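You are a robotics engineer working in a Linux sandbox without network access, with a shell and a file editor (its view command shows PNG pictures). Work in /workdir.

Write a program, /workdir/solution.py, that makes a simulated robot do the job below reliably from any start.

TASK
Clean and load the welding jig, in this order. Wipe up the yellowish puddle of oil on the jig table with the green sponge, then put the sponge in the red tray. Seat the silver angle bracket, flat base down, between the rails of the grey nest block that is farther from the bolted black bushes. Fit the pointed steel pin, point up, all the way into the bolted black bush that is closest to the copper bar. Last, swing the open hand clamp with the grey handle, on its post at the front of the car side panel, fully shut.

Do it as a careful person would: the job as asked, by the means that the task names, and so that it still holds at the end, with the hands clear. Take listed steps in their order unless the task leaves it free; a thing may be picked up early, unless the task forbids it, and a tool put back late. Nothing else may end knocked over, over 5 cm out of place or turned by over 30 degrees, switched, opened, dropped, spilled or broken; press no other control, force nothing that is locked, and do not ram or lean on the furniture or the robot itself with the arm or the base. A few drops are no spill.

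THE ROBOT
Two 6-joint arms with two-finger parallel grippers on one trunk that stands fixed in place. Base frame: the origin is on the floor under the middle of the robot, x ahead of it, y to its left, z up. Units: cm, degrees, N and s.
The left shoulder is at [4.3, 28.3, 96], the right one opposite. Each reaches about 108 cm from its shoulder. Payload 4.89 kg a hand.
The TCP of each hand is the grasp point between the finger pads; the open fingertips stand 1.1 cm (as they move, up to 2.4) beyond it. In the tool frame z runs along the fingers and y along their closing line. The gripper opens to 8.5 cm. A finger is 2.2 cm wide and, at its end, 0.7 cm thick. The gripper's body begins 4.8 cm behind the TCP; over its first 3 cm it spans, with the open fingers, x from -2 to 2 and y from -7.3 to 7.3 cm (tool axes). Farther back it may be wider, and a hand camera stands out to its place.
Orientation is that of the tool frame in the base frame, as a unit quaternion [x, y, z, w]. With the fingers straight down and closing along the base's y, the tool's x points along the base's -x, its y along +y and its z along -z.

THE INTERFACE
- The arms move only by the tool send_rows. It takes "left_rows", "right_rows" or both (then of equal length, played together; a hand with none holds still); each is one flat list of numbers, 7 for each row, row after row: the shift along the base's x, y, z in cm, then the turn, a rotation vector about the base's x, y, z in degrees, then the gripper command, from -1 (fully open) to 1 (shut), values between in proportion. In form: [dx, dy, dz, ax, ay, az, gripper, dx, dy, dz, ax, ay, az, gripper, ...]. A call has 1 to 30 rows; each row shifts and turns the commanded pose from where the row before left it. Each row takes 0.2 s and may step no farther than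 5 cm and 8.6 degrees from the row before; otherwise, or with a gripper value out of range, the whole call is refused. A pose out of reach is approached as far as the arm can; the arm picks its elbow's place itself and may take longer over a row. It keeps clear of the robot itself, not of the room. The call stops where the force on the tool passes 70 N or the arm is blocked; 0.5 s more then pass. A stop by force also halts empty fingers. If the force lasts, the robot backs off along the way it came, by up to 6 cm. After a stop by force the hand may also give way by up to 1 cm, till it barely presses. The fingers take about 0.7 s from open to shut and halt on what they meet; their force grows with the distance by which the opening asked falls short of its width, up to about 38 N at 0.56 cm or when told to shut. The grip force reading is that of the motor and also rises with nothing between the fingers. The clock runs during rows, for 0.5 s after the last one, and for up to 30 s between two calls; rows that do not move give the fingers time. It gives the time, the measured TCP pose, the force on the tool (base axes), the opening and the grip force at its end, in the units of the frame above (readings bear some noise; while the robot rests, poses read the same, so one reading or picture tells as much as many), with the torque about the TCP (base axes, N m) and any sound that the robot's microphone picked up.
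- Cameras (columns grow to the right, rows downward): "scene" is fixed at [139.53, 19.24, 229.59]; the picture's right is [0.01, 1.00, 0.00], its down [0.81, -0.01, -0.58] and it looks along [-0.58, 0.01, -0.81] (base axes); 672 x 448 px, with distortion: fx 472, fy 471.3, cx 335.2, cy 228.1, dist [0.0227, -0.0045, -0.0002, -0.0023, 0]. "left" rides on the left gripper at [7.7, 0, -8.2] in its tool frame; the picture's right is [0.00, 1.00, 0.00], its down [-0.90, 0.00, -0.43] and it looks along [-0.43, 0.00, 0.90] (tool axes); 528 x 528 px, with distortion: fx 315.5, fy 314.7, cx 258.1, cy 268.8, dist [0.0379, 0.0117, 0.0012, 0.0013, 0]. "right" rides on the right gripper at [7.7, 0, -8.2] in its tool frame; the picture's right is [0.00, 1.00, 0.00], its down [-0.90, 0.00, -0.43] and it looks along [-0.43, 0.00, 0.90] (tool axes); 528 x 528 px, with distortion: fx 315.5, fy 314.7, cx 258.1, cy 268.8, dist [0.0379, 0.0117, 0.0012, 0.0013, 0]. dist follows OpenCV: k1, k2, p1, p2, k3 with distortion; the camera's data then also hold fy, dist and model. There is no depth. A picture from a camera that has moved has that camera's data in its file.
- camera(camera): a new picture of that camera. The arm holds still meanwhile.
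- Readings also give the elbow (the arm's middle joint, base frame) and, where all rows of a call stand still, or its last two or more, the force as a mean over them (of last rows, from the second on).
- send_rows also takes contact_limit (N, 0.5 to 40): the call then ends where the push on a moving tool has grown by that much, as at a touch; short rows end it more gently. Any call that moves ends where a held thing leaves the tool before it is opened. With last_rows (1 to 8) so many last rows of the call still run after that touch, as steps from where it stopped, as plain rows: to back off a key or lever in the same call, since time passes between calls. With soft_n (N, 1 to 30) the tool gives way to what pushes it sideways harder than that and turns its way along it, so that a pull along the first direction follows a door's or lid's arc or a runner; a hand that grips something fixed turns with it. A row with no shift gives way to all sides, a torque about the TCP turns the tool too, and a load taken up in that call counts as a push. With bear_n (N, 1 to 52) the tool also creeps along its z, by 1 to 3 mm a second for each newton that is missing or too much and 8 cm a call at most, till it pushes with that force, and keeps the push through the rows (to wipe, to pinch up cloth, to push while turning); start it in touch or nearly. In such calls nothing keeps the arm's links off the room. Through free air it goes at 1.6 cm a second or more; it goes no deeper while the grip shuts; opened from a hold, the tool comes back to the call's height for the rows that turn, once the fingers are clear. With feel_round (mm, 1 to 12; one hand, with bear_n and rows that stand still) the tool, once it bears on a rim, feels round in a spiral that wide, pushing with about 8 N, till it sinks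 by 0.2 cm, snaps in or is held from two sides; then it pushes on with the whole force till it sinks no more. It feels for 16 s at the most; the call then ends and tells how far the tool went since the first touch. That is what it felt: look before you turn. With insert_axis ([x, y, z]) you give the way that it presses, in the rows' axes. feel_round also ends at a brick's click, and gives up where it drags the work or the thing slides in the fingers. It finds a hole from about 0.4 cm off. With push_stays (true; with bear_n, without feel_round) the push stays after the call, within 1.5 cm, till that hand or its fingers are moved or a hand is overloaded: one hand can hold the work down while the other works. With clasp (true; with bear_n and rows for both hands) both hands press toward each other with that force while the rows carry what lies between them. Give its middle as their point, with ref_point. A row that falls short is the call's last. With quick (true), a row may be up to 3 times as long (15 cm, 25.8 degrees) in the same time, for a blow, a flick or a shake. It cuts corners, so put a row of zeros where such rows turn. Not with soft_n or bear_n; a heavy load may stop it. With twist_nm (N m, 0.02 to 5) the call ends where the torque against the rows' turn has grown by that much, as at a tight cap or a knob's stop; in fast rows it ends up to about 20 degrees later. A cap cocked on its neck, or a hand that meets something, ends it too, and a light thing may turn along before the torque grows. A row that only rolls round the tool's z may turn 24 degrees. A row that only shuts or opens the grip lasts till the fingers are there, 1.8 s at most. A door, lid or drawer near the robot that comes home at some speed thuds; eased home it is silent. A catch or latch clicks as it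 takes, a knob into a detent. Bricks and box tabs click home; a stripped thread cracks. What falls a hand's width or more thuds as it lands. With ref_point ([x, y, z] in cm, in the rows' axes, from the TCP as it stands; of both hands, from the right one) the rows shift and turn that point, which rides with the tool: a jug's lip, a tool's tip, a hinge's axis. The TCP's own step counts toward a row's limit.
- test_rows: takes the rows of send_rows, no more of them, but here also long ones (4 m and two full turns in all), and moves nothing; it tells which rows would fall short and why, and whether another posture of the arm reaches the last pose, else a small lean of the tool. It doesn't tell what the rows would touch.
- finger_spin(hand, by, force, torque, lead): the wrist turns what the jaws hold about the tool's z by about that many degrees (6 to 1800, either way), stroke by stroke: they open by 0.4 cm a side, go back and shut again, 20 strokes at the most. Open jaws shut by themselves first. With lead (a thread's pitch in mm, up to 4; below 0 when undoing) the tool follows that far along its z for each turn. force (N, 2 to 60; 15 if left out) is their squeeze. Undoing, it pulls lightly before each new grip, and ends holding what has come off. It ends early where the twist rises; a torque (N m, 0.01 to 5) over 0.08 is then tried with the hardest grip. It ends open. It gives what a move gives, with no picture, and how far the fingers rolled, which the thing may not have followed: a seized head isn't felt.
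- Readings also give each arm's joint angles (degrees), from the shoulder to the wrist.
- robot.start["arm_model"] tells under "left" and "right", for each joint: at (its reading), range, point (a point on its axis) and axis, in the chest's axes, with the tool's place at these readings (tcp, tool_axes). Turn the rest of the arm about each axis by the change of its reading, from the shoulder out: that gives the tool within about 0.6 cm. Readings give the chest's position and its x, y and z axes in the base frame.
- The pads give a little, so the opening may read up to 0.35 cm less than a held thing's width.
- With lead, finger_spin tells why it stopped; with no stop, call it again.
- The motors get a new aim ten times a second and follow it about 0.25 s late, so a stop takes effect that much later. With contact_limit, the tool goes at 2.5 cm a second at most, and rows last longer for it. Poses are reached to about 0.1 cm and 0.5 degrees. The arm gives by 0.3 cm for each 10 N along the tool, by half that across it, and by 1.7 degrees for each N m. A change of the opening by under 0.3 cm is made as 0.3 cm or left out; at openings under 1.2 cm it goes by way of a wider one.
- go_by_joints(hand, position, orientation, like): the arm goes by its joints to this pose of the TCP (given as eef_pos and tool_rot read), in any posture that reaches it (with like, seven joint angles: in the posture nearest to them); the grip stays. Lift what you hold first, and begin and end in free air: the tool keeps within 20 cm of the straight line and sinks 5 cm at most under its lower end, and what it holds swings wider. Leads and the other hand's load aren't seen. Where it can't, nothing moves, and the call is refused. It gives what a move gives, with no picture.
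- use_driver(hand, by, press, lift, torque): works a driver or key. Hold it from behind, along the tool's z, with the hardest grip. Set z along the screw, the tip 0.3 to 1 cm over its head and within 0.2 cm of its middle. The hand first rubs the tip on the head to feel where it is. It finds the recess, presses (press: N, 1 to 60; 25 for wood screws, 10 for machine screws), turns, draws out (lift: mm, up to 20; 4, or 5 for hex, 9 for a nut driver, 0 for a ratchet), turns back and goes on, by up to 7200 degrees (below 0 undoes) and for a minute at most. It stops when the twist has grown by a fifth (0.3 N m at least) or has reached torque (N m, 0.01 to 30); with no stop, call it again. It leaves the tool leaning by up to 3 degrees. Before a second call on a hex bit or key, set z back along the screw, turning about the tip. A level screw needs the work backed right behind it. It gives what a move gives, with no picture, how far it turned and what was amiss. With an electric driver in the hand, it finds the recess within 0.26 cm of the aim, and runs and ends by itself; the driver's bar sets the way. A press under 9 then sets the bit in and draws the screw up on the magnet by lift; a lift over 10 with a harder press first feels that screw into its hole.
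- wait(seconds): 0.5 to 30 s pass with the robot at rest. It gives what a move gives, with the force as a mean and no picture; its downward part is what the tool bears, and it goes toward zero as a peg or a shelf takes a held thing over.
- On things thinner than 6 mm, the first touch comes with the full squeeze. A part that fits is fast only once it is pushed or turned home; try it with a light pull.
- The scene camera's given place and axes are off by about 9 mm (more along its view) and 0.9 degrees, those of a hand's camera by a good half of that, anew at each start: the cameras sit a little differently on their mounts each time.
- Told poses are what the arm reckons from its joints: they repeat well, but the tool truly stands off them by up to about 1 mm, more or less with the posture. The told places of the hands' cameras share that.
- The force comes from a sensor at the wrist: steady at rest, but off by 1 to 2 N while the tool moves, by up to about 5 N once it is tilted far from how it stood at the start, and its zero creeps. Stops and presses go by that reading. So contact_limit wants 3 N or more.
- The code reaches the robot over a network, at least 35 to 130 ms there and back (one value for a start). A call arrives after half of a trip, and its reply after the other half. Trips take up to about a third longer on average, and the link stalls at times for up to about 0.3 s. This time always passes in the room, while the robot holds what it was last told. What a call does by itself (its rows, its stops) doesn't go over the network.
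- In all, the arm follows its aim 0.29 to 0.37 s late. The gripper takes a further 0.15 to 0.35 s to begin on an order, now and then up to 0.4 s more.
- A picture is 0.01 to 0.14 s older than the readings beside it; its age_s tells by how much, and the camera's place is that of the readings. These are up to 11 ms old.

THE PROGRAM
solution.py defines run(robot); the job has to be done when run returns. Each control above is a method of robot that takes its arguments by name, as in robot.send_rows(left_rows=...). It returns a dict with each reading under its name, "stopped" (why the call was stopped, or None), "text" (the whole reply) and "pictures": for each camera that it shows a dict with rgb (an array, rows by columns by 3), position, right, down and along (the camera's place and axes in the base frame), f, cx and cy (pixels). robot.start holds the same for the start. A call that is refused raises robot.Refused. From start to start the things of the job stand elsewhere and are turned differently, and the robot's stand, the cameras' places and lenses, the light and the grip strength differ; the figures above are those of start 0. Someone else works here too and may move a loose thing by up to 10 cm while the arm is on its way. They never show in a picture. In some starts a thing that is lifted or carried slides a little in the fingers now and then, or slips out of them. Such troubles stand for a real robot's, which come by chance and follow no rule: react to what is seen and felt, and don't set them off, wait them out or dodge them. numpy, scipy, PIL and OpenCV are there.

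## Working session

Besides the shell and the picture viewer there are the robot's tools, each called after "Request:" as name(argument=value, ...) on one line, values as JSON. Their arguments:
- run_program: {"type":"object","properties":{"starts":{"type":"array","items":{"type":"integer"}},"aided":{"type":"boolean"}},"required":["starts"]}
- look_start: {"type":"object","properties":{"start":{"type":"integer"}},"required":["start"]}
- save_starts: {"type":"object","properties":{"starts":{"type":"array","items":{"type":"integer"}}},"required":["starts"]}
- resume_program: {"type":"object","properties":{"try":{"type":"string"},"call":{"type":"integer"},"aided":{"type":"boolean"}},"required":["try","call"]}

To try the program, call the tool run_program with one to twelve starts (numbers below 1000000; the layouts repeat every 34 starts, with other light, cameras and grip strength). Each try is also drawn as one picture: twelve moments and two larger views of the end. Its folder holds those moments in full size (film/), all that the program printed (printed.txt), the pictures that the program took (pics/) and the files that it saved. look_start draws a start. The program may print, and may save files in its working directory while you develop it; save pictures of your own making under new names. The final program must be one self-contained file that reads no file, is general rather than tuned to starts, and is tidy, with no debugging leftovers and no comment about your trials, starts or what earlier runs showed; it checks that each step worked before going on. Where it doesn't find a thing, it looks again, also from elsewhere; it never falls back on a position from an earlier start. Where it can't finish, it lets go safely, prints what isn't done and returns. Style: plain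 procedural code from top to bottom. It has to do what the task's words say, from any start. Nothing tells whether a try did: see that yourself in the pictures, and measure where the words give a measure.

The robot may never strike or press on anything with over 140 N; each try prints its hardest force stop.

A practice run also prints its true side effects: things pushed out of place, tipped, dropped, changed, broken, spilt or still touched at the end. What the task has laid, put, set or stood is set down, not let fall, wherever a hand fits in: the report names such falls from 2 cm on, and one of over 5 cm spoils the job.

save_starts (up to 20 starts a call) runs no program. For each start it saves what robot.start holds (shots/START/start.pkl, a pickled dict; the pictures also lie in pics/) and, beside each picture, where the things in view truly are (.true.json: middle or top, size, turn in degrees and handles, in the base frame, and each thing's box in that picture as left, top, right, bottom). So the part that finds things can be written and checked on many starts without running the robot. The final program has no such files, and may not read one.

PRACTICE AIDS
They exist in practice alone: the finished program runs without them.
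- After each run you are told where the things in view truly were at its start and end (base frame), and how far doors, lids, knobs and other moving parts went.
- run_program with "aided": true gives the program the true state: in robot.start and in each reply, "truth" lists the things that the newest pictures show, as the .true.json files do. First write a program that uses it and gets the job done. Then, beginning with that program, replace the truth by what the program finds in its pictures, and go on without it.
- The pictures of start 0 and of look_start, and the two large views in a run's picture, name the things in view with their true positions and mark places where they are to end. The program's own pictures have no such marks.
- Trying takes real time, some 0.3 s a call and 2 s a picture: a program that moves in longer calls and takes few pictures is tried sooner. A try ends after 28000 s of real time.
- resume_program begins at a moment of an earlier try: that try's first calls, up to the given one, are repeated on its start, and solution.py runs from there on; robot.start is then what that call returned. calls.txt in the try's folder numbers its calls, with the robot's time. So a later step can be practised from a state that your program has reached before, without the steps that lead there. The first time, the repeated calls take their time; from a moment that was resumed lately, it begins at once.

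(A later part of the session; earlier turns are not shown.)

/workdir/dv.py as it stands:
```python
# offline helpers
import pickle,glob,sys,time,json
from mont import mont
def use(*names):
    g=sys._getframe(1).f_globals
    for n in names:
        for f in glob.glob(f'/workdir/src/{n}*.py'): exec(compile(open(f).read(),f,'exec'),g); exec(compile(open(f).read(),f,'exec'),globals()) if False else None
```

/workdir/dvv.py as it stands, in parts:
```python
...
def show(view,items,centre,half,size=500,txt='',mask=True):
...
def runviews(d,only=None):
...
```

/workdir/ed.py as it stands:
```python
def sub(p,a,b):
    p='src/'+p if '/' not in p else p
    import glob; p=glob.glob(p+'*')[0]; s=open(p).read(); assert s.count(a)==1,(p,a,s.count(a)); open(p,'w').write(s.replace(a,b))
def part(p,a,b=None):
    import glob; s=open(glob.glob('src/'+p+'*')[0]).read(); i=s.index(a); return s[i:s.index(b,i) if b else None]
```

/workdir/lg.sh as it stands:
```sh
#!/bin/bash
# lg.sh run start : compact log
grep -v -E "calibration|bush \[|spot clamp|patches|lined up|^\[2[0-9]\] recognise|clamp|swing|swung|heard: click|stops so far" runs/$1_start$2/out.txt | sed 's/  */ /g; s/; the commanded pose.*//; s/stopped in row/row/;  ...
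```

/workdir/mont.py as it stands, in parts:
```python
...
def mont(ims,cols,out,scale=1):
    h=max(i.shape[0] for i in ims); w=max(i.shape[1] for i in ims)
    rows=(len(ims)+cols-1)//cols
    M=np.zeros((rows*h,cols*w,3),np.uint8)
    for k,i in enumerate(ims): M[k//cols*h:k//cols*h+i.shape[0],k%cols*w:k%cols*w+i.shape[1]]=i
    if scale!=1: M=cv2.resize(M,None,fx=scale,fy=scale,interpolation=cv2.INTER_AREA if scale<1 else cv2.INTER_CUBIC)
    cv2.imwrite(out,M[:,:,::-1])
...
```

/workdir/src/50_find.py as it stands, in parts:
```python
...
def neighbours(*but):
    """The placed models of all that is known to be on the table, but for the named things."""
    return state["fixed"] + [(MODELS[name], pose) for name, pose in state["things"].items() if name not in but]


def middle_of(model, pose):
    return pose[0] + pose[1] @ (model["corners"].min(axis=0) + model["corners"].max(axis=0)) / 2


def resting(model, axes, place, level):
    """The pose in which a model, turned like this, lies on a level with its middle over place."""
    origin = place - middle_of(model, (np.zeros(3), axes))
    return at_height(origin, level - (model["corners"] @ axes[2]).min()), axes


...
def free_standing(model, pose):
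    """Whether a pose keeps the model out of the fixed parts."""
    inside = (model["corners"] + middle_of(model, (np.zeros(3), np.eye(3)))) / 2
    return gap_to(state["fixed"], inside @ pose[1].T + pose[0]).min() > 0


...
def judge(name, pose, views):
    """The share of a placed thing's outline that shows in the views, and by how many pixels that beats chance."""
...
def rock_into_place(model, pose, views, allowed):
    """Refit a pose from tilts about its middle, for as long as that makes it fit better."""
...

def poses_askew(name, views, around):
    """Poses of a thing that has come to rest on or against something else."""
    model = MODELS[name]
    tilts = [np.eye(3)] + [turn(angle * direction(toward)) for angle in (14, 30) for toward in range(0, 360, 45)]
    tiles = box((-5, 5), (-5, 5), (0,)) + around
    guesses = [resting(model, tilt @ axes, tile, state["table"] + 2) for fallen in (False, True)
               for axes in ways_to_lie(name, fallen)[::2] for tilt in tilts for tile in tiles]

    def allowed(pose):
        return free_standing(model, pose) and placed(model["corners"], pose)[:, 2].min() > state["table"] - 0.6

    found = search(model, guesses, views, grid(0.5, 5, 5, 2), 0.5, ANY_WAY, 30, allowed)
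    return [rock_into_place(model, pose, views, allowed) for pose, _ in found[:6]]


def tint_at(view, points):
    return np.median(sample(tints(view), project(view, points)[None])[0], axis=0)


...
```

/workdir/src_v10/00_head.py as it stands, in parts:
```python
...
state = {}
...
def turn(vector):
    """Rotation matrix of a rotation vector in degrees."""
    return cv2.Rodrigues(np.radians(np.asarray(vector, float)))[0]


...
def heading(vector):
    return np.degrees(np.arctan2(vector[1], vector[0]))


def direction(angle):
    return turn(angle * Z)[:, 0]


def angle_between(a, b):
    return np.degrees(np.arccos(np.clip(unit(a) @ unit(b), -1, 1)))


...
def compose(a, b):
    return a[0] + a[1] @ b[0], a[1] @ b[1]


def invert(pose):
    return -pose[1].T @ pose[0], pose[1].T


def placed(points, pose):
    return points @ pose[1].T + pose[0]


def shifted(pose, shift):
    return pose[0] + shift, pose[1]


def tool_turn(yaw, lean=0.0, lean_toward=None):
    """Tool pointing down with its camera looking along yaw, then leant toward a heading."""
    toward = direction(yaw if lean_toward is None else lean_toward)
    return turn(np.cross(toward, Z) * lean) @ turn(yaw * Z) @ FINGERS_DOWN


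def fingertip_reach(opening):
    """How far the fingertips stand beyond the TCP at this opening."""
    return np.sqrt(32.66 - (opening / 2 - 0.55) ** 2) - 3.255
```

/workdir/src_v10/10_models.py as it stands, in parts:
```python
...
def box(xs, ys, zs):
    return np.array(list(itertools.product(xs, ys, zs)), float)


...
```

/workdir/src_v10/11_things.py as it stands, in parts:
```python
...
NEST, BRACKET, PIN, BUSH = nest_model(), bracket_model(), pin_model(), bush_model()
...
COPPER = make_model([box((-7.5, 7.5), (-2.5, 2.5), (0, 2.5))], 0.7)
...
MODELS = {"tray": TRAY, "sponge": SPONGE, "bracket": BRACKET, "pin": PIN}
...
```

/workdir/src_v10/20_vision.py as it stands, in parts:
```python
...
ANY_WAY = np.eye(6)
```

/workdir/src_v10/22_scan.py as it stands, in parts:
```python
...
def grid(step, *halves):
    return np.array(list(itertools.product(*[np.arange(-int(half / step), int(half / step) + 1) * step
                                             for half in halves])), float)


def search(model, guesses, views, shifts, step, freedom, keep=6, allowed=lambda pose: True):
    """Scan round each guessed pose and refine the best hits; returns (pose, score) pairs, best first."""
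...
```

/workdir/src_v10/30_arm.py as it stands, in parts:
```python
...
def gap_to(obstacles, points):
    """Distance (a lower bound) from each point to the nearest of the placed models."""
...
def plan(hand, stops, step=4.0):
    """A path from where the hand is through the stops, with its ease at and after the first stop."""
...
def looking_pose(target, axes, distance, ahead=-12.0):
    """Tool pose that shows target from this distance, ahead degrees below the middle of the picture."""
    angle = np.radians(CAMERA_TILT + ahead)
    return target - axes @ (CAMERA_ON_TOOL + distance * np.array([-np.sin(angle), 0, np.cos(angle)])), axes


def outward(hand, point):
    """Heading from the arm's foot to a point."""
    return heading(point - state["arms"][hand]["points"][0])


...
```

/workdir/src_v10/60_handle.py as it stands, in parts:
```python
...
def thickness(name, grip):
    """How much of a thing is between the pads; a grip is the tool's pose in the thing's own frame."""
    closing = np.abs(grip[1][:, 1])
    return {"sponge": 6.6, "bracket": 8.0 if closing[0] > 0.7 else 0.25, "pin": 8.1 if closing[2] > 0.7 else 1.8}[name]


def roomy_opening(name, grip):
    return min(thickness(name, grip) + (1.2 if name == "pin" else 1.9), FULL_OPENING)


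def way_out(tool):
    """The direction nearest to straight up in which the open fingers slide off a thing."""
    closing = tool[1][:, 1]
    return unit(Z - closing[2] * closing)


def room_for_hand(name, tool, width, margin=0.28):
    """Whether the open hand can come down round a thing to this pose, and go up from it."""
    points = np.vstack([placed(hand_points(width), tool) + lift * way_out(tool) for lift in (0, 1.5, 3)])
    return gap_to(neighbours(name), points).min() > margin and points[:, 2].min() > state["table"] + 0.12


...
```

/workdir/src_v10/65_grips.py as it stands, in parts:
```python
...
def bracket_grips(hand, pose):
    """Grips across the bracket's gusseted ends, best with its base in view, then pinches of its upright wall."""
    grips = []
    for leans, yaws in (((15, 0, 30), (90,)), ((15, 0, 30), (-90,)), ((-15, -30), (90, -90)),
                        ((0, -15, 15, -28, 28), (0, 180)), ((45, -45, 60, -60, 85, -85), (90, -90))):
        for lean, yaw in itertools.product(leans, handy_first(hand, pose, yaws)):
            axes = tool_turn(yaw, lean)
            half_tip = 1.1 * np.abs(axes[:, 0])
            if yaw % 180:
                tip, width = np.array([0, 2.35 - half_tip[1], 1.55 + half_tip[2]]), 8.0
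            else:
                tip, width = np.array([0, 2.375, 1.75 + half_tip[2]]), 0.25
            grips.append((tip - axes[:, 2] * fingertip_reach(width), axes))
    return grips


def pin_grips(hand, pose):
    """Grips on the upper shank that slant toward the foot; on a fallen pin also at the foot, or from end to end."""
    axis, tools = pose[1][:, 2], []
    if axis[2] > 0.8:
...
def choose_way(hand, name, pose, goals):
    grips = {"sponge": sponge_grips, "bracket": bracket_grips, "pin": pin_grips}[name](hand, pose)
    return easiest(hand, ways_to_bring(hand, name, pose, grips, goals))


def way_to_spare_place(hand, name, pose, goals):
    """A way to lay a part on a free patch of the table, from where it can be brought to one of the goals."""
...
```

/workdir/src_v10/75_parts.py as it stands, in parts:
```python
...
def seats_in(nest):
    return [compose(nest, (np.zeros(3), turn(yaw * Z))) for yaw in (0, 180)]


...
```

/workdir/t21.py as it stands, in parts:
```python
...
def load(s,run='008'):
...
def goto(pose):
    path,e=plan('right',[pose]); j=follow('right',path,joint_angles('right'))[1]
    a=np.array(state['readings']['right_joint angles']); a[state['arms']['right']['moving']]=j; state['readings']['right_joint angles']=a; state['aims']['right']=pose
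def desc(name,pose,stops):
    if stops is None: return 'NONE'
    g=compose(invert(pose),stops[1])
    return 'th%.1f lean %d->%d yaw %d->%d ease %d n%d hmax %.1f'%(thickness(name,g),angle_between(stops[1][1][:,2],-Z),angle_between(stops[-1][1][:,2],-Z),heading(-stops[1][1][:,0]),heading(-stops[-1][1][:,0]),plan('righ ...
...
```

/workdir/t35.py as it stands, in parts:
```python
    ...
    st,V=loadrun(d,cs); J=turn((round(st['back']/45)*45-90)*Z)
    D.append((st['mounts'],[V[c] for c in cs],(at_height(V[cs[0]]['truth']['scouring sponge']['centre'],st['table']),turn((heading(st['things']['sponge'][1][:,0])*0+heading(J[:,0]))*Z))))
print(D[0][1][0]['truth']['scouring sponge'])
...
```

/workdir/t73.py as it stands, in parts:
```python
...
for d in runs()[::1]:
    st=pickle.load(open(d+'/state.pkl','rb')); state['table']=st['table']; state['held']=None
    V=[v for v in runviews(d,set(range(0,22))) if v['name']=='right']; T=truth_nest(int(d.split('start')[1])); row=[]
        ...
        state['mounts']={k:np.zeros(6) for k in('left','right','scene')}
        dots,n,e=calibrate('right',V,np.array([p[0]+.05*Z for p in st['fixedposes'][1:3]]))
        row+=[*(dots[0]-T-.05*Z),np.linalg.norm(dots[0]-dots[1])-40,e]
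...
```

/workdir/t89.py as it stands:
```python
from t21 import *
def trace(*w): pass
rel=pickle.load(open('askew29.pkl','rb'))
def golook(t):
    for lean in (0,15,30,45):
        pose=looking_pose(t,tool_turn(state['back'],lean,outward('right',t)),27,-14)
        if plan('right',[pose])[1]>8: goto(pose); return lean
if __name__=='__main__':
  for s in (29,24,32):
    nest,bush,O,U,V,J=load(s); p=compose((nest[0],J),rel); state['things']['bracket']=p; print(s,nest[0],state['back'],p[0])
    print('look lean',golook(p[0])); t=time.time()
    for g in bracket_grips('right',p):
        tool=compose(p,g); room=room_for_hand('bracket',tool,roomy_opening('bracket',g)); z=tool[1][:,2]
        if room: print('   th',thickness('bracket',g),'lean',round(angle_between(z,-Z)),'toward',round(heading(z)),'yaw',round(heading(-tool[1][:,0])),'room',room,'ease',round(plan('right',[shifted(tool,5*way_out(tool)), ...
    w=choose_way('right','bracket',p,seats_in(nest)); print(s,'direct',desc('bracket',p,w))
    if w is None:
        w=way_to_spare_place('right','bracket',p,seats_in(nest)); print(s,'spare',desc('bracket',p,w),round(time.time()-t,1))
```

```bash
cd /workdir && ./lg.sh 049 168 | sed -n 1,60p; ls runs/049_start168/pics | tr '\n' ' '
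```

```text
[3] TRUTH seen gusset bracket [75. 1.4 72.8] -45.0 0
[3] TRUTH seen locating pin [83.4 -9.9 75. ] -45.0 0
[30] recognise tray poses_by_colour 818 0.73 [39.63 29.83 72.57] 0
[30] recognise sponge poses_by_colour 150 0.78 [64.42 -8.97 72.77] 0
[30] recognise bracket poses_standing 257 0.56 [74.96 1.5 72.87] 0
[30] recognise bracket poses_standing 259 0.56 [74.94 1.49 72.87] 0
[30] recognise pin poses_standing 63 0.58 [83.52 -9.79 75.08] 0
[30] recognise pin poses_standing 63 0.58 [83.52 -9.79 75.08] 0
[33] recognise tray poses_by_colour 978 0.65 [39.61 29.94 72.57] 0
[36] locate sponge [64.37 -9.1 71.07] 0.76
[37] way sponge True lean 0.0 0.0 yaw -44.91 -45.14 6.6 53.81
[40] still sponge [ 0.08 -0.03 0. ] 0.74
[44] still sponge [-0.05 0.01 0. ] 0.77
[49] truth held [ 0.05 -0.08 0.93] yaw None tilt None est yaw 134.8 tilt 0.3
[49] tray before [-0.02 -0.09 0. ] 0.54
[56] recognise tray poses_by_colour 1064 0.65 [39.62 29.93 72.57] 0
[56] sponge in tray [4.76 3.34 3. ]
[59] locate bracket [74.98 1.45 71.07] 0.56
[60] way bracket True lean 15.0 15.0 yaw 44.08 44.92 8.0 36.26
[63] still bracket [0.01 0.09 0. ] 0.59
[67] still bracket [ 0. -0.03 0. ] 0.66
[69] gripped [-0. 0.01 -0.03] 0.68
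[71] FAULT drop bracket [70.26 16.41 78.28]
[72] MISHAP dropped
[78] TRUTH seen gusset bracket [74. 17.2 75.6] -21.0 78
[78] locate bracket [69.13 22.06 71.07] 0.26
[81] recognise bracket poses_askew 94 0.41 [66.16 22.1 76.08] 21
[90] recognise bracket poses_standing 113 0.41 [70.24 0.65 72.87] 0
[93] locate bracket [70.32 0.57 71.07] 0.41
[96] recognise bracket poses_standing 167 0.42 [69.87 1. 72.87] 0
[117] locate bracket [85.45 17.62 71.07] 0.0
[120] recognise bracket poses_standing 108 0.46 [98.69 31.7 72.87] 0
[123] locate bracket [65.62 22.27 71.07] 0.45
[126] recognise bracket poses_askew 39 0.4 [66.86 25.11 76.55] 110
[126] recognise bracket poses_askew 120 0.42 [65.58 22.08 76.45] 16
[126] recognise bracket poses_askew 220 0.69 [64.6 21.66 78.07] 155
[137] locate pin [83.49 -9.75 71.07] 0.62
[138] way pin True lean 40.0 40.0 yaw -122.4 -152.42 1.8 14.45
[141] still pin [-0. -0.03 0. ] 0.89
[146] still pin [0.01 0.02 0. ] 0.87
[148] gripped [-0.01 -0. 0. ] 0.85
[150] FAULT drop pin [ 93.03 -12.86 80.4 ]
[151] MISHAP dropped
[152] TRUTH moved locating pin [ 99.5 -16.6 72.4] [100.8 -18.9 72.2] -40.0 98
[156] TRUTH seen locating pin [100.8 -18.9 72.2] -40.0 98
[156] locate pin [ 98.38 -14.2 71.07] 0.0
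[159] recognise pin poses_fallen 66 0.52 [100.98 -18.86 72.29] 97
[159] recognise pin poses_fallen 67 0.52 [100.98 -18.86 72.29] 97
[166] way pin False lean 25.0 25.0 yaw -130.6 -135.0 1.8 26.31
[169] still pin [-0.15 -0.01 0. ] 0.68
[174] still pin [ 0. -0. 0.] 0.61
[176] gripped [-0.01 -0.02 0. ] 0.61
[181] TRUTH moved locating pin [64.6 -9.4 72.2] [65. -9.7 72.2] -46.0 98
[182] TRUTH moved locating pin [65. -9.7 72.2] [ 65.9 -10.4 72.2] -61.0 98
[186] TRUTH seen locating pin [ 66.2 -10.6 72.2] -129.0 98
[186] locate pin [ 62.05 -12.55 72.76] 0.0
[189] recognise pin poses_fallen 89 0.6 [ 66.27 -10.56 72.29] 97
[190] way pin True lean 45.0 52.0 yaw 57.71 30.0 1.8 18.32
[193] still pin [-0.07 -0.01 0. ] 0.6
[198] still pin [-0.04 -0.01 0. ] 0.56
000_left.json 000_left.png 000_right.json 000_right.png 000_scene.json 000_scene.png 003_right.json 003_right.png 007_right.json 007_right.png 010_right.json 010_right.png 013_right.json 013_right.png 017_right.json 017_right.png 021_right.json 021_right.png 024_right.json 024_right.png 028_right.json 028_right.png 031_right.json 031_right.png 035_right.json 035_right.png 039_right.json 039_right.png 043_right.json 043_right.png 047_right.json 047_right.png 052_right.json 052_right.png 059_right.json 059_right.png 068_right.json 068_right.png 071_right.json 071_right.png 076_right.json 076_right.png 081_right.json 081_right.png 083_right.json 083_right.png 094_right.json 094_right.png 097_right.json 097_right.png 101_right.json 101_right.png 104_right.json 104_right.png 108_right.json 108_right.png 112_right.json 112_right.png 115_right.json 115_right.png 119_right.json 119_right.png 122_right.json 122_right.png 125_right.json 125_right.png 129_right.json 129_right.png 132_right.json 132_right.png 135_right.json 135_right.png 139_right.json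 139_right.png 142_right.json 142_right.png 146_right.json 146_right.png 149_right.json 149_right.png 161_right.json 161_right.png 166_right.json 166_right.png 171_right.json 171_right.png 173_right.json 173_right.png 182_right.json 182_right.png 185_right.json 185_right.png 196_right.json 196_right.png 201_right.json 201_right.png 203_right.json 203_right.png 214_right.json 214_right.png 217_right.json 217_right.png 222_right.json 222_right.png 227_right.json 227_right.png 229_right.json 229_right.png 238_right.json 238_right.png 242_right.json 242_right.png 252_right.json 252_right.png 257_right.json 257_right.png 259_right.json 259_right.png 270_right.json 270_right.png 273_right.json 273_right.png 277_right.json 277_right.png 283_right.json 283_right.png 285_right.json 285_right.png 289_right.json 289_right.png 293_right.json 293_right.png 304_right.json 304_right.png 307_right.json 307_right.png 
```

```bash
cd /workdir && python3 - <<'EOF'
import cv2,numpy as np
d='runs/049_start168/pics/'
I=[cv2.imread(d+k+'_right.png') for k in ('081','083','122','125')]
cv2.imwrite('v/a.png',np.hstack([cv2.resize(i,(440,440)) for i in I]))
EOF
cat dvv.py; cat mont.py; sed -n 1,40p src/11_things.py
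```

```text
np.set_printoptions(precision=2,suppress=True,linewidth=170)
state['mounts']={k:np.zeros(6) for k in('left','right','scene')}; state['held']=None
def tool_of(view):
    a=np.radians(25.5); C=np.array([[0,1,0],[-np.cos(a),0,-np.sin(a)],[-np.sin(a),0,np.cos(a)]]).T
    R=view['told'][1]@C.T; return view['told'][0]-R@CAMERA_ON_TOOL,R
def oldviews(d,openings={}):
    out=[]
    for i,f in enumerate(sorted(glob.glob(f'{d}/snap*.pkl'))):
        r=pickle.load(open(f,'rb')); v=make_view(r['cam'],r['pictures'][r['cam']]); v['truth']=r.get('truth')
        if r['cam']!='scene': cover_gripper(v,tool_of(v),openings.get(i,8.53))
        out.append(v)
    return out
def show(view,items,centre,half,size=500,txt='',mask=True):
    u,v=project(view,centre); k=size/(2*half)
    M=np.array([[k,0,size/2-k*u],[0,k,size/2-k*v]]); rgb=255*(view['rgb']/255)**.75
    if mask: rgb=rgb+(view['clear']==0)[...,None]*np.array([35,0,0])
    im=cv2.warpAffine(np.clip(rgb,0,255).astype(np.uint8),M,(size,size),flags=cv2.INTER_CUBIC)
    for model,pose in items:
        _,px,_,_=outline(model,pose,view)
        for q in px@M[:,:2].T+M[:,2]: cv2.circle(im,(int(q[0]*16),int(q[1]*16)),14,(255,0,0),-1,cv2.LINE_AA,4)
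    cv2.putText(im,txt,(5,20),0,0.6,(255,0,255),2); return im
def runviews(d,only=None):
    log=pickle.load(open(f'{d}/log.pkl','rb')); out=[]; rd={}; state['arms']={'left':0,'right':0}; state['readings']=rd
    files=sorted(glob.glob(f'{d}/pics/*.png')); files=[f for f in files if not f.split('/')[-1].startswith('000')]; k=0
    for i,(n,kw,r) in enumerate(log):
        if n=='test_rows': continue
        rd.update(r)
        for c,p in r['pictures'].items():
            if i==0: f=f'{d}/pics/000_{c}.png'
            else: f=files[k]; k+=1; assert f.endswith(c+'.png')
            if only is not None and i not in only: continue
            v=view_of(c,dict(p,rgb=cv2.imread(f)[:,:,::-1])); v['truth']={t['name']:t for t in r.get('truth',[])}; v['call']=i; v['file']=f
            if c!='scene': v['tool']=tool_pose(c); v['opening']=opening(c)
            out.append(v)
    return out
import pickle,sys,numpy as np,cv2
def mont(ims,cols,out,scale=1):
    h=max(i.shape[0] for i in ims); w=max(i.shape[1] for i in ims)
    rows=(len(ims)+cols-1)//cols
    M=np.zeros((rows*h,cols*w,3),np.uint8)
    for k,i in enumerate(ims): M[k//cols*h:k//cols*h+i.shape[0],k%cols*w:k%cols*w+i.shape[1]]=i
    if scale!=1: M=cv2.resize(M,None,fx=scale,fy=scale,interpolation=cv2.INTER_AREA if scale<1 else cv2.INTER_CUBIC)
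    cv2.imwrite(out,M[:,:,::-1])
if __name__=='__main__':
    cam=sys.argv[1]; ims=[]
    for s in sys.argv[4:]:
        im=pickle.load(open(f'shots/{s}/start.pkl','rb'))['pictures'][cam]['rgb'].copy()
        cv2.putText(im,s,(5,20),0,0.7,(255,0,255),2); ims.append(im)
    mont(ims,int(sys.argv[3]),sys.argv[2])

def nest_model():
    """Origin at the blue dot on the floor of the pocket, x along the pocket."""
    solids = [box((-5.91, 5.91), (-5.03, 5.03), (-NEST_HEIGHT, 0)), lathe([(0.6, 0), (0.6, 0.05)])]
    for side in (-1, 1):
        solids.append(box((side * 4.13, side * 5.55), (-2.93, 2.93), (0, RAIL_HEIGHT)))
        solids.append(box((-2.84, 2.84), (side * 2.8, side * 4.14), (0, RAIL_HEIGHT)))
        solids += [lathe([(0.53, 0), (0.53, 0.48)], (side * 4.9, y), 12) for y in (-4.02, 4.02)]
    return make_model(solids)


def bracket_model():
    """Origin in the middle of the underside, x along the wall, the wall at +y."""
    solids = [box((-4, 4), (-2.5, 2.5), (0, 0.3)), box((-4, 4), (2.33, 2.5), (0.3, 3.6))]
    for side in (-1, 1):
        solids.append(np.array([[side * x, y, z] for x in (3.83, 4.04)
                                for y, z in ((-1.06, 0.3), (2.33, 0.3), (2.33, 3.2))]))
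        solids.append(lathe([(0.75, 0.3), (0.75, 0.82)], (side * 2, -0.24), 6, -15))
        solids.append(lathe([(0.38, 0.82), (0.38, 0.84)], (side * 2, -0.24), 6, -15))
    return make_model(solids, 0.2)


def with_faint_long_edges(model):
    """The model with little weight on its edges along x, which on the bracket are too rounded for close work."""
    return dict(model, lengths=model["lengths"] * np.where(np.abs(model["tangents"][:, 0]) > 0.999, 0.2, 1))


def pin_model():
    """Origin in the middle of the foot, z toward the point."""
    return make_model([lathe([(0.78, 0), (0.78, 3.1)]), lathe([(1.28, 3.1), (1.28, 3.6)]),
                       lathe([(0.9, 3.6), (0.9, 6.45), (0.3, 8.03)])], 0.2)


def bush_model():
    """Origin on the table, y through the two bolts."""
    return make_model([lathe([(1.97, 0), (1.97, BUSH_HEIGHT)]),
                       lathe([(0.88, BUSH_HEIGHT), (0.88, BUSH_HEIGHT + 0.02)]),
                       box((-0.92, 0.92), (-3.42, 3.42), (0, 0.6))]
                      + [lathe([(0.45, 0.6), (0.45, 1.0)], (0, y), 12) for y in (-2.75, 2.75)])
```

View /workdir/v/a.png

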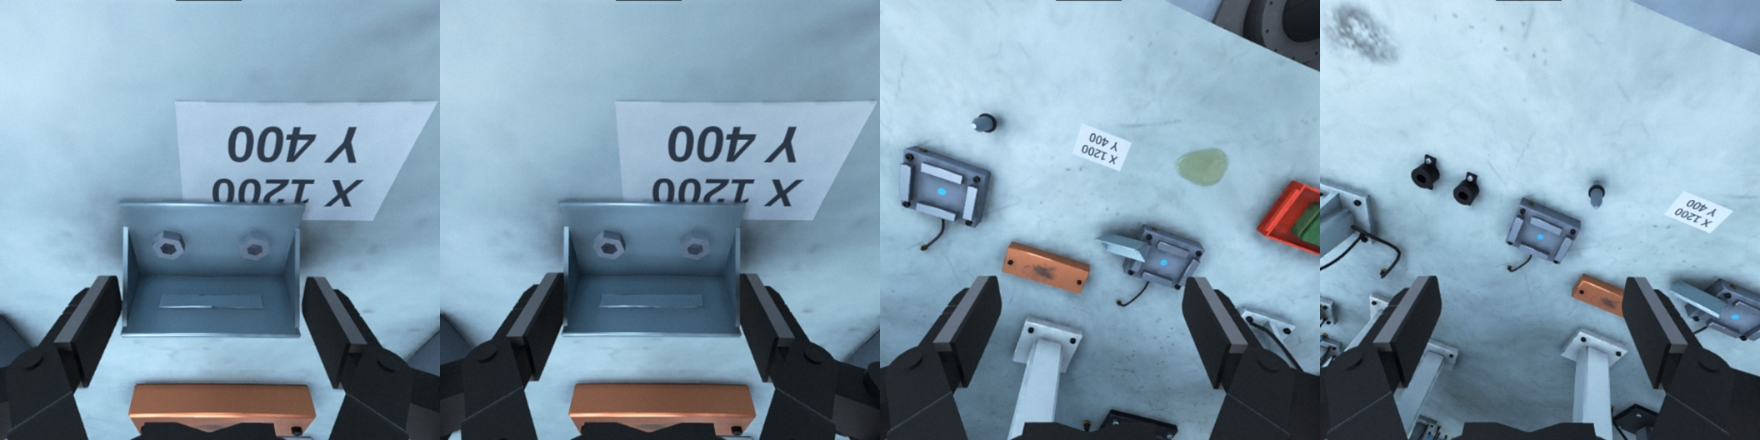

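```bash
cd /workdir && cat > t90.py <<'EOF'
from t21 import *
def trace(*w): print('   ',*[np.round(x,2) if isinstance(x,float) else x for x in w])
def loadrun(run,s,calls):
    nest,bush,O,U,V,J=load(s,run); keep=state['readings'],state['arms']
    W=runviews(f'runs/{run}_start{s}',calls); state['readings'],state['arms']=keep
    return nest,bush,W
if __name__=='__main__':
    nest,bush,W=loadrun('049',168,(78,81,123,126)); print([w['truth'].get('gusset bracket') for w in W][0])
    c=np.array([74,17.2,75.6])
    mont([show(w,[],c,110,440) for w in W],4,'v/a.png')
EOF
python3 t90.py
```

```text
{'name': 'gusset bracket', 'centre': [74.0, 17.2, 75.6], 'size': [8.0, 5.0, 3.6], 'yaw': -21.0, 'tilt': 78, 'foot_top_z': [71.0, 80.3]}
```

View /workdir/v/a.png

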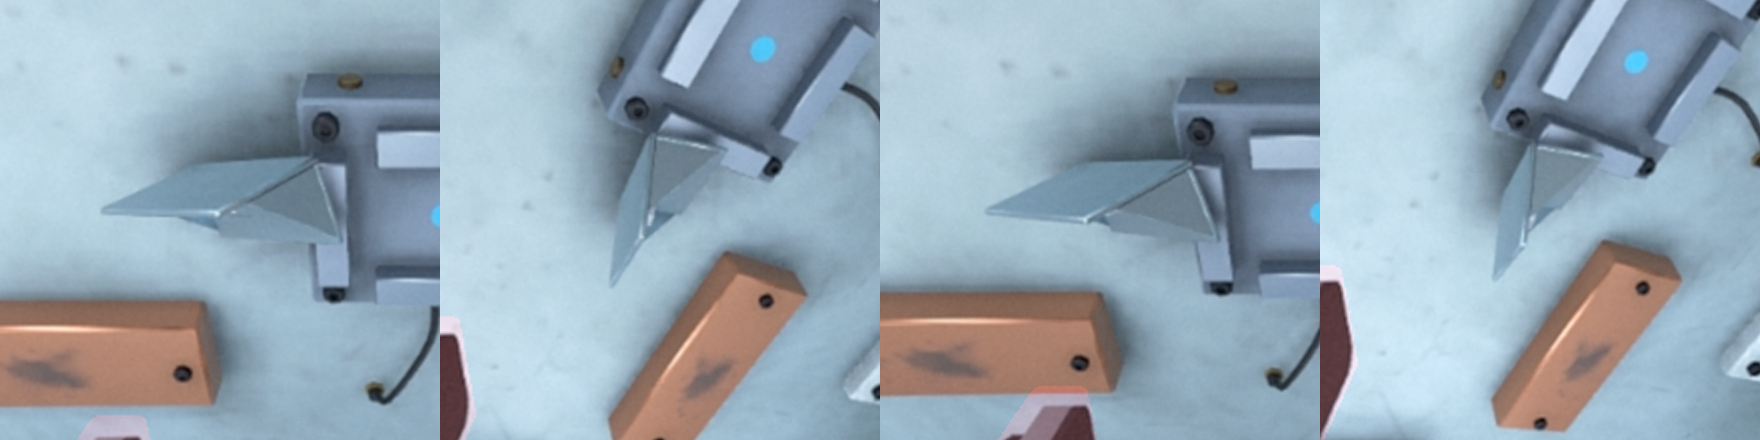

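```bash
cd /workdir && cat > t91.py <<'EOF'
# list the two-view looks at a dropped bracket / pin in aided runs
from t90 import *
import re,os
cases=[]
for f in sorted(glob.glob('runs/0[2-9]*_start*/out.txt')):
    d=os.path.dirname(f); run,s=d[5:].split('_start')
    if not os.path.exists(d+'/log.pkl') or not os.path.exists(d+'/pics'): continue
    txt=open(f).read(); seen=set()
    for m in re.finditer(r'\[(\d+)\] recognise (bracket|pin|sponge) poses_askew (\d+) ([\d.]+) \[(.*?)\] (\d+)',txt):
        if (m[1],m[2]) in seen: cases[-1]=(run,int(s),int(m[1]),m[2],m[3],m[4],m[5],m[6]); continue
        seen.add((m[1],m[2])); cases.append((run,int(s),int(m[1]),m[2],m[3],m[4],m[5],m[6]))
for c in cases: print(c)
pickle.dump(cases,open('cases.pkl','wb'))
EOF
python3 t91.py; df -h /workdir | tail -1
```

```text
('020', 1048, 174, 'pin', '38', '0.44', ' 55.12 -90.44  72.42', '88')
('021', 2070, 118, 'bracket', '363', '0.67', ' 60.23 -35.93  76.33', '18')
('025', 102, 167, 'bracket', '309', '0.66', '57.36 27.53 76.24', '19')
('025', 103, 150, 'bracket', '293', '0.63', '61.64 10.29 74.35', '25')
('025', 103, 174, 'bracket', '327', '0.63', '57.77 19.53 77.15', '21')
('025', 117, 219, 'pin', '100', '0.64', ' 97.28 -24.95  72.16', '97')
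('025', 126, 101, 'bracket', '289', '0.62', '64.83 22.2  74.61', '37')
('025', 126, 136, 'bracket', '307', '0.69', '60.42 30.69 76.24', '21')
('025', 126, 168, 'bracket', '200', '0.51', '60.49 30.71 76.6 ', '93')
('025', 126, 182, 'bracket', '250', '0.66', '60.78 31.16 75.72', '4')
('025', 134, 176, 'bracket', '285', '0.65', '67.56 24.44 76.51', '11')
('025', 134, 209, 'bracket', '240', '0.58', '67.49 23.86 77.01', '13')
('025', 134, 310, 'bracket', '317', '0.69', '68.47 24.84 76.98', '18')
('036', 139, 81, 'sponge', '165', '0.81', '36.16 20.17 75.63', '4')
('036', 139, 108, 'sponge', '164', '0.84', '33.87 21.81 74.62', '21')
('036', 160, 86, 'sponge', '161', '0.8', '44.59 26.8  73.93', '18')
('036', 169, 155, 'bracket', '222', '0.55', '72.05 15.15 74.45', '35')
('036', 169, 184, 'bracket', '276', '0.63', '69.81 21.57 76.24', '7')
('042', 1020, 155, 'bracket', '280', '0.65', '57.5  27.55 76.13', '17')
('042', 1020, 552, 'bracket', '325', '0.69', '57.34 27.7  76.15', '16')
('042', 3424, 351, 'bracket', '345', '0.72', '60.61 30.96 76.25', '17')
('042', 3462, 106, 'bracket', '345', '0.71', ' 59.92 -36.08  75.79', '1')
('043', 3433, 178, 'bracket', '279', '0.68', '67.86 24.07 75.79', '1')
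('044', 0, 187, 'pin', '76', '0.56', ' 79.57 -11.89  72.14', '99')
('044', 1, 88, 'sponge', '150', '0.8', '33.23 22.79 74.38', '19')
('044', 15, 164, 'pin', '92', '0.68', ' 97.41 -16.29  77.97', '2')
('044', 28, 198, 'pin', '88', '0.66', ' 57.61 -91.09  78.11', '2')
('044', 32, 163, 'bracket', '269', '0.62', '69.15 20.12 76.54', '9')
('044', 32, 387, 'bracket', '298', '0.63', '68.16 23.23 76.3 ', '18')
('049', 160, 95, 'bracket', '252', '0.58', '65.57 21.27 74.42', '32')
('049', 160, 136, 'bracket', '353', '0.66', '61.71 27.52 76.93', '4')
('049', 160, 160, 'bracket', '394', '0.69', '61.75 26.45 76.86', '4')
('049', 160, 189, 'bracket', '335', '0.69', '61.1  31.3  77.23', '37')
('049', 160, 277, 'pin', '42', '0.45', ' 94.39 -15.07  72.23', '91')
('049', 165, 96, 'bracket', '228', '0.59', '70.62 19.8  74.24', '32')
('049', 165, 118, 'bracket', '351', '0.69', '65.24 26.4  76.91', '22')
('049', 165, 143, 'bracket', '351', '0.69', '66.37 23.53 76.89', '5')
('049', 165, 169, 'bracket', '352', '0.69', '66.37 23.19 76.87', '5')
('049', 168, 81, 'bracket', '94', '0.41', '66.16 22.1  76.08', '21')
('049', 168, 126, 'bracket', '220', '0.69', '64.6  21.66 78.07', '155')
('049', 171, 135, 'bracket', '359', '0.72', '55.89 17.87 76.79', '4')
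('049', 171, 160, 'bracket', '259', '0.63', '61.86 10.26 73.95', '22')
('049', 171, 182, 'bracket', '331', '0.66', '57.1  19.1  77.01', '23')
/dev/vda        252G  6.2G   76G   8% /
```

```bash
cd /workdir && cat > t92.py <<'EOF'
from t90 import *
out=[]
for run,s,call,name,ev,sc,mid,tilt in pickle.load(open('cases.pkl','rb')):
    if run<'025': continue
    try:
        d=f'runs/{run}_start{s}'; log=pickle.load(open(d+'/log.pkl','rb')); cams=[i for i,(n,k,r) in enumerate(log[:call+1]) if n=='camera'][-2:]
        nest,bush,W=loadrun(run,s,cams); st=pickle.load(open(d+'/state.pkl','rb'))
        key={'bracket':'gusset bracket','pin':'locating pin','sponge':'scouring sponge'}[name]
        tr=[w['truth'][key] for w in W if key in w['truth']]
        if not tr: print('no truth',run,s,call); continue
        w=W[0]; ang={'pin':-12}.get(name,-14); eye,ax=w['told']; a=np.radians(ang)
        around=eye+{'pin':24}.get(name,27)*(ax@np.array([0,np.sin(a),np.cos(a)]))
        things={k:v for k,v in st['things'].items() if k=='tray'}
        out.append(dict(id=(run,s,call),name=name,views=[{k:v for k,v in w.items() if k in('name','rgb','slopes','told','focal','centre','dist','clear')} for w in W],around=around,truth=tr[-1],
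             st=dict(fixedposes=st['fixedposes'],table=st['table'],mounts=st['mounts'],back=st['back'],things=things,strip=st['strip'])))
        print(run,s,call,name,around,tr[-1]['centre'],tr[-1].get('tilt'),mid,tilt)
    except Exception as e: print('skip',run,s,call,repr(e))
pickle.dump(out,open('askew.pkl','wb'))
EOF
python3 t92.py; ls -la askew.pkl
```

```text
025 102 167 bracket [57.4  27.53 75.97] [57.2, 27.6, 76.2] 10 57.36 27.53 76.24 19
025 103 150 bracket [60.99  7.88 72.73] [61.6, 10.3, 74.3] 25 61.64 10.29 74.35 25
025 103 174 bracket [58.86 15.77 72.7 ] [57.8, 19.5, 76.9] 15 57.77 19.53 77.15 21
025 117 219 pin [101.44 -25.78  74.96] [97.3, -24.9, 72.2] 98  97.28 -24.95  72.16 97
025 126 101 bracket [64.67 20.59 72.33] [64.8, 22.2, 74.8] 36 64.83 22.2  74.61 37
025 126 136 bracket [60.33 30.7  76.11] [60.3, 30.7, 76.3] 11 60.42 30.69 76.24 21
025 126 168 bracket [59.9  30.08 72.35] [60.7, 31.1, 75.8] 0 60.49 30.71 76.6  93
025 126 182 bracket [60.3  30.66 76.05] [60.7, 31.1, 75.8] 0 60.78 31.16 75.72 4
025 134 176 bracket [67.45 24.44 76.35] [67.5, 24.3, 76.4] 9 67.56 24.44 76.51 11
025 134 209 bracket [67.45 23.83 77.28] [67.8, 23.9, 76.4] 14 67.49 23.86 77.01 13
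025 134 310 bracket [68.4  24.77 77.18] [68.4, 24.6, 77.0] 18 68.47 24.84 76.98 18
036 139 81 sponge [38.42 18.35 72.56] [36.2, 20.1, 75.6] None 36.16 20.17 75.63 4
036 139 108 sponge [36.3  20.33 72.72] [33.9, 21.7, 74.6] None 33.87 21.81 74.62 21
036 160 86 sponge [46.75 25.   72.35] [44.6, 26.7, 74.0] None 44.59 26.8  73.93 18
036 169 155 bracket [71.51 13.69 72.48] [72.0, 15.0, 74.8] 35 72.05 15.15 74.45 35
036 169 184 bracket [71.6  16.79 72.45] [69.5, 21.3, 76.9] 5 69.81 21.57 76.24 7
042 1020 155 bracket [57.6  27.69 76.15] [57.4, 27.6, 76.2] 9 57.5  27.55 76.13 17
042 1020 552 bracket [59.83 25.77 76.05] [57.3, 27.7, 76.2] 9 57.34 27.7  76.15 16
042 3424 351 bracket [60.38 30.68 76.27] [60.7, 30.9, 76.2] 10 60.61 30.96 76.25 17
042 3462 106 bracket [ 59.78 -34.89  72.2 ] [60.0, -36.0, 75.8] 0  59.92 -36.08  75.79 1
043 3433 178 bracket [67.81 24.03 72.83] [67.9, 24.1, 75.8] 0 67.86 24.07 75.79 1
044 0 187 pin [ 83.2  -10.1   74.73] [79.5, -11.8, 72.2] 98  79.57 -11.89  72.14 99
044 1 88 sponge [35.55 20.75 72.35] [33.2, 22.7, 74.3] None 33.23 22.79 74.38 19
044 15 164 pin [ 94.6  -15.33  74.99] [97.5, -16.4, 78.0] 0  97.41 -16.29  77.97 2
044 28 198 pin [ 56.28 -88.21  74.96] [57.6, -91.0, 78.0] 0  57.61 -91.09  78.11 2
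044 32 163 bracket [70.35 16.99 72.49] [69.1, 20.2, 77.0] 5 69.15 20.12 76.54 9
044 32 387 bracket [69.85 20.09 72.62] [68.0, 23.1, 76.9] 15 68.16 23.23 76.3  18
049 160 95 bracket [62.6  26.59 72.79] [65.5, 21.2, 74.7] 33 65.57 21.27 74.42 32
049 160 136 bracket [62.15 28.25 72.93] [61.6, 27.5, 76.9] 4 61.71 27.52 76.93 4
049 160 160 bracket [61.7  28.24 72.82] [61.6, 26.4, 77.0] 6 61.75 26.45 76.86 4
049 160 189 bracket [61.45 28.3  72.79] [61.1, 31.2, 77.2] 35 61.1  31.3  77.23 37
049 160 277 pin [ 90.34 -12.77  75.04] [94.6, -14.9, 72.2] 98  94.39 -15.07  72.23 91
049 165 96 bracket [67.4  22.91 72.75] [70.5, 19.8, 74.7] 33 70.62 19.8  74.24 32
049 165 118 bracket [66.42 25.66 72.82] [65.2, 26.4, 77.0] 16 65.24 26.4  76.91 22
049 165 143 bracket [65.45 26.25 72.95] [66.3, 23.6, 77.0] 6 66.37 23.53 76.89 5
049 165 169 bracket [66.11 25.61 72.97] [66.3, 23.2, 77.0] 6 66.37 23.19 76.87 5
049 168 81 bracket [68.8  20.71 72.91] [74.0, 17.2, 75.6] 78 66.16 22.1  76.08 21
049 168 126 bracket [65.67 21.8  72.83] [74.0, 17.2, 75.6] 78 64.6  21.66 78.07 155
049 171 135 bracket [56.18 17.65 72.87] [55.9, 17.9, 76.8] 3 55.89 17.87 76.79 4
049 171 160 bracket [55.95 17.84 72.82] [61.8, 10.3, 74.2] 23 61.86 10.26 73.95 22
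049 171 182 bracket [58.46 17.45 72.75] [57.1, 19.1, 77.0] 18 57.1  19.1  77.01 23
-rw-r--r-- 1 agent agent 365886107 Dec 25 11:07 askew.pkl
```

```bash
cd /workdir && cat > e3.py <<'EOF'
from ed import *
a=part('50','def poses_askew(','def tint_at(')
sub('50',a,'''def leaning_turns(name):
    """Evenly spread turns that lean a thing to any side, as far as a short fall may leave it."""
    spacing, most = {"sponge": (16, 40), "bracket": (16, 115), "pin": (10, 115)}[name]
    leans = [turn(angle * direction(toward)) for angle in range(0, most, spacing)
             for toward in np.arange(0, 360, spacing / max(np.sin(np.radians(angle)), 0.01))]
    return [lean @ turn(yaw * Z) for lean in leans for yaw in range(0, 360, 360 if name == "pin" else 20)]


def poses_askew(name, views, around):
    """Poses of a thing that has come to rest on or against something else."""
    model = MODELS[name]
    guesses = [resting(model, axes, tile, state["table"] + 2) for axes in leaning_turns(name)
               for tile in box((-5, 5), (-5, 5), (0,)) + around]

    def allowed(pose):
        return free_standing(model, pose) and placed(model["corners"], pose)[:, 2].min() > state["table"] - 0.6

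    def supported(pose):
        points = placed(model["points"], pose)
        return min(points[:, 2].min() - state["table"], gap_to(neighbours(name), points).min()) < 0.6

    found = search(model, guesses, views, grid(0.5, 5, 5, 2), 0.5, ANY_WAY, 40, allowed)
    return list(filter(supported, [rock_into_place(model, pose, views, allowed) for pose, _ in found[:6]]))


''')
EOF
python3 e3.py; cat > t93.py <<'EOF'
from t21 import *
def trace(*w): pass
C=pickle.load(open('askew.pkl','rb'))
def setcase(c):
    st=c['st']; state.update(st); state['fixed']=list(zip([COPPER,NEST,NEST,BUSH,BUSH],st['fixedposes'])); return [dict(v) for v in c['views']]
if __name__=='__main__':
  sel=eval(sys.argv[1]); 
  for i,c in enumerate(C):
    if not sel(i,c): continue
    V=setcase(c); t=time.time(); name=c['name']; M=MODELS[name]
    R=[(judge(name,p,V),p) for p in poses_askew(name,V,c['around'])]; R.sort(key=lambda r:-r[0][1]); T=np.array(c['truth']['centre'])
    print(i,c['id'],name,'true tilt',c['truth'].get('tilt'),'|',' | '.join('%.2f %d d%.1f t%d'%(j[0],max(j[1],-1),np.linalg.norm(middle_of(M,p)-T),angle_between(p[1][:,2],Z)) for j,p in R[:4]),'| %ds'%(time.time()-t),flush=True)
EOF
export OMP_NUM_THREADS=1 OPENBLAS_NUM_THREADS=1; (python3 t93.py "lambda i,c:c['id'][:3]==('049',168,81) or i in(1,14)" & python3 t93.py "lambda i,c:c['id'][:3]==('049',168,126) or i in (21,31)"; wait)
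```

```text
21 ('044', 0, 187) pin true tilt 98 | 0.56 109 d0.1 t95 | 0.56 109 d0.1 t95 | 0.56 108 d0.1 t97 | 0.55 108 d0.1 t97 | 15s
31 ('049', 160, 277) pin true tilt 98 | 0.45 59 d0.3 t90 | 0.44 56 d0.3 t90 | 0.44 55 d0.3 t90 | 0.44 55 d0.5 t87 | 15s
1 ('025', 103, 150) bracket true tilt 25 | 0.63 415 d0.1 t25 | 0.63 414 d0.1 t25 | 0.63 414 d0.1 t25 | 0.63 414 d0.1 t25 | 102s
37 ('049', 168, 126) bracket true tilt 78 | 0.64 232 d0.3 t77 | 0.42 125 d11.2 t117 | 0.40 53 d10.7 t110 | 95s
14 ('036', 169, 155) bracket true tilt 35 | 0.55 315 d0.4 t35 | 0.55 315 d0.4 t35 | 0.55 315 d0.4 t35 | 0.48 144 d1.9 t129 | 91s
36 ('049', 168, 81) bracket true tilt 78 | 0.65 255 d0.2 t77 | 0.43 167 d10.4 t65 | 0.44 141 d10.7 t81 | 0.50 118 d9.3 t114 | 86s
```

```bash
cd /workdir && cat > e4.py <<'EOF'
from ed import *
sub('50','grid(0.5, 5, 5, 2), 0.5, ANY_WAY, 40','grid(0.5, 5, 5, 1) * (1, 1, 2), 0.5, ANY_WAY, 40')
sub('65','''((0, -15, 15, -28, 28), (0, 180)), ((45, -45, 60, -60, 85, -85), (90, -90))):''','''((0, -15, 15, -28, 28), (0, 180)), ((45, -45, 60, -60, 85, -85), (90, -90)),
                        ((45, -45, 58, -58), (0, 180))):''')
EOF
python3 e4.py; export OMP_NUM_THREADS=1 OPENBLAS_NUM_THREADS=1; (python3 t93.py "lambda i,c:True" > all93.txt 2>&1 &) ; cat > t94.py <<'EOF'
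from t93 import *
from t89 import golook
import t89
c=C[36]; V=setcase(c); del C
cen=np.array(c['truth']['centre']); 
G=[resting(BRACKET,a,cen,state['table']) for a in leaning_turns('bracket') if abs(angle_between(a[:,2],Z)-80)<5]
p,sc=search(BRACKET,G,V,grid(.5,1,1,1),.5,ANY_WAY,10)[0]; p=rock_into_place(BRACKET,p,V,lambda p:True); print(middle_of(BRACKET,p),p[1],judge('bracket',p,V))
pickle.dump(compose(invert((state['fixed'][1][1][0],turn((state['back']-90)*Z))),p),open('onend.pkl','wb'))
mont([show(w,[(BRACKET,p)],cen,110,440) for w in V],2,'v/a.png')
EOF
python3 t94.py; cat > t95.py <<'EOF'
from t21 import *
def trace(*w): pass
def golook(t):
    for lean in (0,15,30,45):
        pose=looking_pose(t,tool_turn(state['back'],lean,outward('right',t)),27,-14)
        if plan('right',[pose])[1]>8: goto(pose); return lean
if __name__=='__main__':
  rel=pickle.load(open('onend.pkl','rb'))
  for s in (32,29,0,1,15,24,28):
    nest,bush,O,U,V,J=load(s); p=compose((nest[0],J),rel); state['things']['bracket']=p
    golook(p[0]); t=time.time()
    if s==32:
      for g in bracket_grips('right',p):
        tool=compose(p,g); room=room_for_hand('bracket',tool,roomy_opening('bracket',g)); z=tool[1][:,2]
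        if room: print('   th',thickness('bracket',g),'lean',round(angle_between(z,-Z)),'toward',round(heading(z)),'yaw',round(heading(-tool[1][:,0])),'ease',round(plan('right',[shifted(tool,5*way_out(tool)),tool],8.0)[1],1),g[1][:,2])
    w=choose_way('right','bracket',p,seats_in(nest)); print(s,'direct',desc('bracket',p,w))
    if w is None:
        w=way_to_spare_place('right','bracket',p,seats_in(nest)); print(s,'spare',desc('bracket',p,w),round(time.time()-t,1))
EOF
python3 t95.py
```

```text
[74.18 17.34 75.67] [[ 0.77 -0.41  0.49]
 [-0.3   0.43  0.85]
 [-0.56 -0.8   0.21]] (np.float64(0.6497107729987542), np.float64(255.15197561033864))
   th 8.0 lean 37 toward -175 yaw 77 ease -5.6 [ 0.    0.87 -0.5 ]
   th 8.0 lean 37 toward -175 yaw -103 ease -99.0 [-0.    0.87 -0.5 ]
   th 8.0 lean 35 toward 142 yaw 63 ease -5.3 [ 0.    1.   -0.09]
   th 8.0 lean 35 toward 142 yaw -117 ease -99.0 [-0.    1.   -0.09]
32 direct NONE
32 spare NONE 4.4
29 direct NONE
29 spare NONE 4.2
0 direct NONE
0 spare th8.0 lean 35->4 yaw 63->90 ease 17 n19 hmax 3.3 4.3
1 direct NONE
1 spare th8.0 lean 35->4 yaw 63->90 ease 34 n19 hmax 3.3 4.3
15 direct NONE
15 spare th8.0 lean 35->4 yaw 63->89 ease 11 n19 hmax 3.3 5.2
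24 direct NONE
24 spare NONE 4.3
28 direct NONE
28 spare th8.0 lean 35->4 yaw 18->90 ease 18 n19 hmax 4.4 5.2
```

```bash
cd /workdir && cat > e5.py <<'EOF'
from ed import *
sub('65','''then pinches of its upright wall."""''','''then pinches of its wall or its base."""''')
sub('65','''            grips.append((tip - axes[:, 2] * fingertip_reach(width), axes))
    return grips
''','''            grips.append((tip - axes[:, 2] * fingertip_reach(width), axes))
    for lean, yaw in itertools.product((0, -20, 20, -40, 40, -58, 58), (0, 180)):
        axes = turn(90 * X) @ tool_turn(yaw, lean)
        tip = np.array([0, -1.05 - 1.1 * abs(axes[1, 0]), 0.15])
        grips.append((tip - axes[:, 2] * fingertip_reach(0.25), axes))
    return grips
''')
EOF
python3 e5.py; python3 t95.py; cat all93.txt
```

```text
   th 8.0 lean 37 toward -175 yaw 77 ease -5.6 [ 0.    0.87 -0.5 ]
   th 8.0 lean 37 toward -175 yaw -103 ease -99.0 [-0.    0.87 -0.5 ]
   th 8.0 lean 35 toward 142 yaw 63 ease -5.3 [ 0.    1.   -0.09]
   th 8.0 lean 35 toward 142 yaw -117 ease -99.0 [-0.    1.   -0.09]
   th 0.25 lean 37 toward 134 yaw -21 ease 7.3 [ 0.  1. -0.]
   th 0.25 lean 37 toward 134 yaw 159 ease 7.4 [ 0.  1. -0.]
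   th 0.25 lean 56 toward 142 yaw -13 ease -10.9 [-0.34  0.94 -0.  ]
   th 0.25 lean 19 toward 112 yaw 153 ease 32.6 [ 0.34  0.94 -0.  ]
   th 0.25 lean 19 toward 112 yaw -27 ease 32.5 [ 0.34  0.94 -0.  ]
   th 0.25 lean 56 toward 142 yaw 167 ease -11.7 [-0.34  0.94 -0.  ]
   th 0.25 lean 75 toward 147 yaw 8 ease -10.3 [-0.64  0.77 -0.  ]
   th 0.25 lean 13 toward 38 yaw 149 ease 44.3 [ 0.64  0.77 -0.  ]
   th 0.25 lean 13 toward 38 yaw -31 ease 44.3 [ 0.64  0.77 -0.  ]
   th 0.25 lean 93 toward 151 yaw 74 ease -7.5 [-0.85  0.53 -0.  ]
   th 0.25 lean 26 toward -3 yaw 145 ease 49.4 [ 0.85  0.53 -0.  ]
   th 0.25 lean 26 toward -3 yaw -35 ease 49.4 [ 0.85  0.53 -0.  ]
32 direct NONE
32 spare th0.2 lean 19->19 yaw 153->-180 ease 31 n15 hmax 4.8 9.5
29 direct NONE
29 spare th0.2 lean 19->19 yaw 153->180 ease 17 n18 hmax 3.3 9.3
0 direct NONE
0 spare th8.0 lean 35->4 yaw 63->90 ease 17 n19 hmax 3.3 8.5
1 direct NONE
1 spare th8.0 lean 35->4 yaw 63->90 ease 34 n19 hmax 3.3 8.3
15 direct NONE
15 spare th0.2 lean 36->0 yaw -21->0 ease 36 n18 hmax 3.3 9.3
24 direct NONE
24 spare th0.2 lean 36->0 yaw -21->0 ease 20 n18 hmax 3.3 8.9
28 direct NONE
28 spare th8.0 lean 35->4 yaw 18->90 ease 18 n19 hmax 4.4 10.3
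0 ('025', 102, 167) bracket true tilt 10 | 0.66 436 d0.2 t17 | 0.66 436 d0.2 t17 | 0.66 436 d0.2 t17 | 0.66 435 d0.2 t17 | 63s
```

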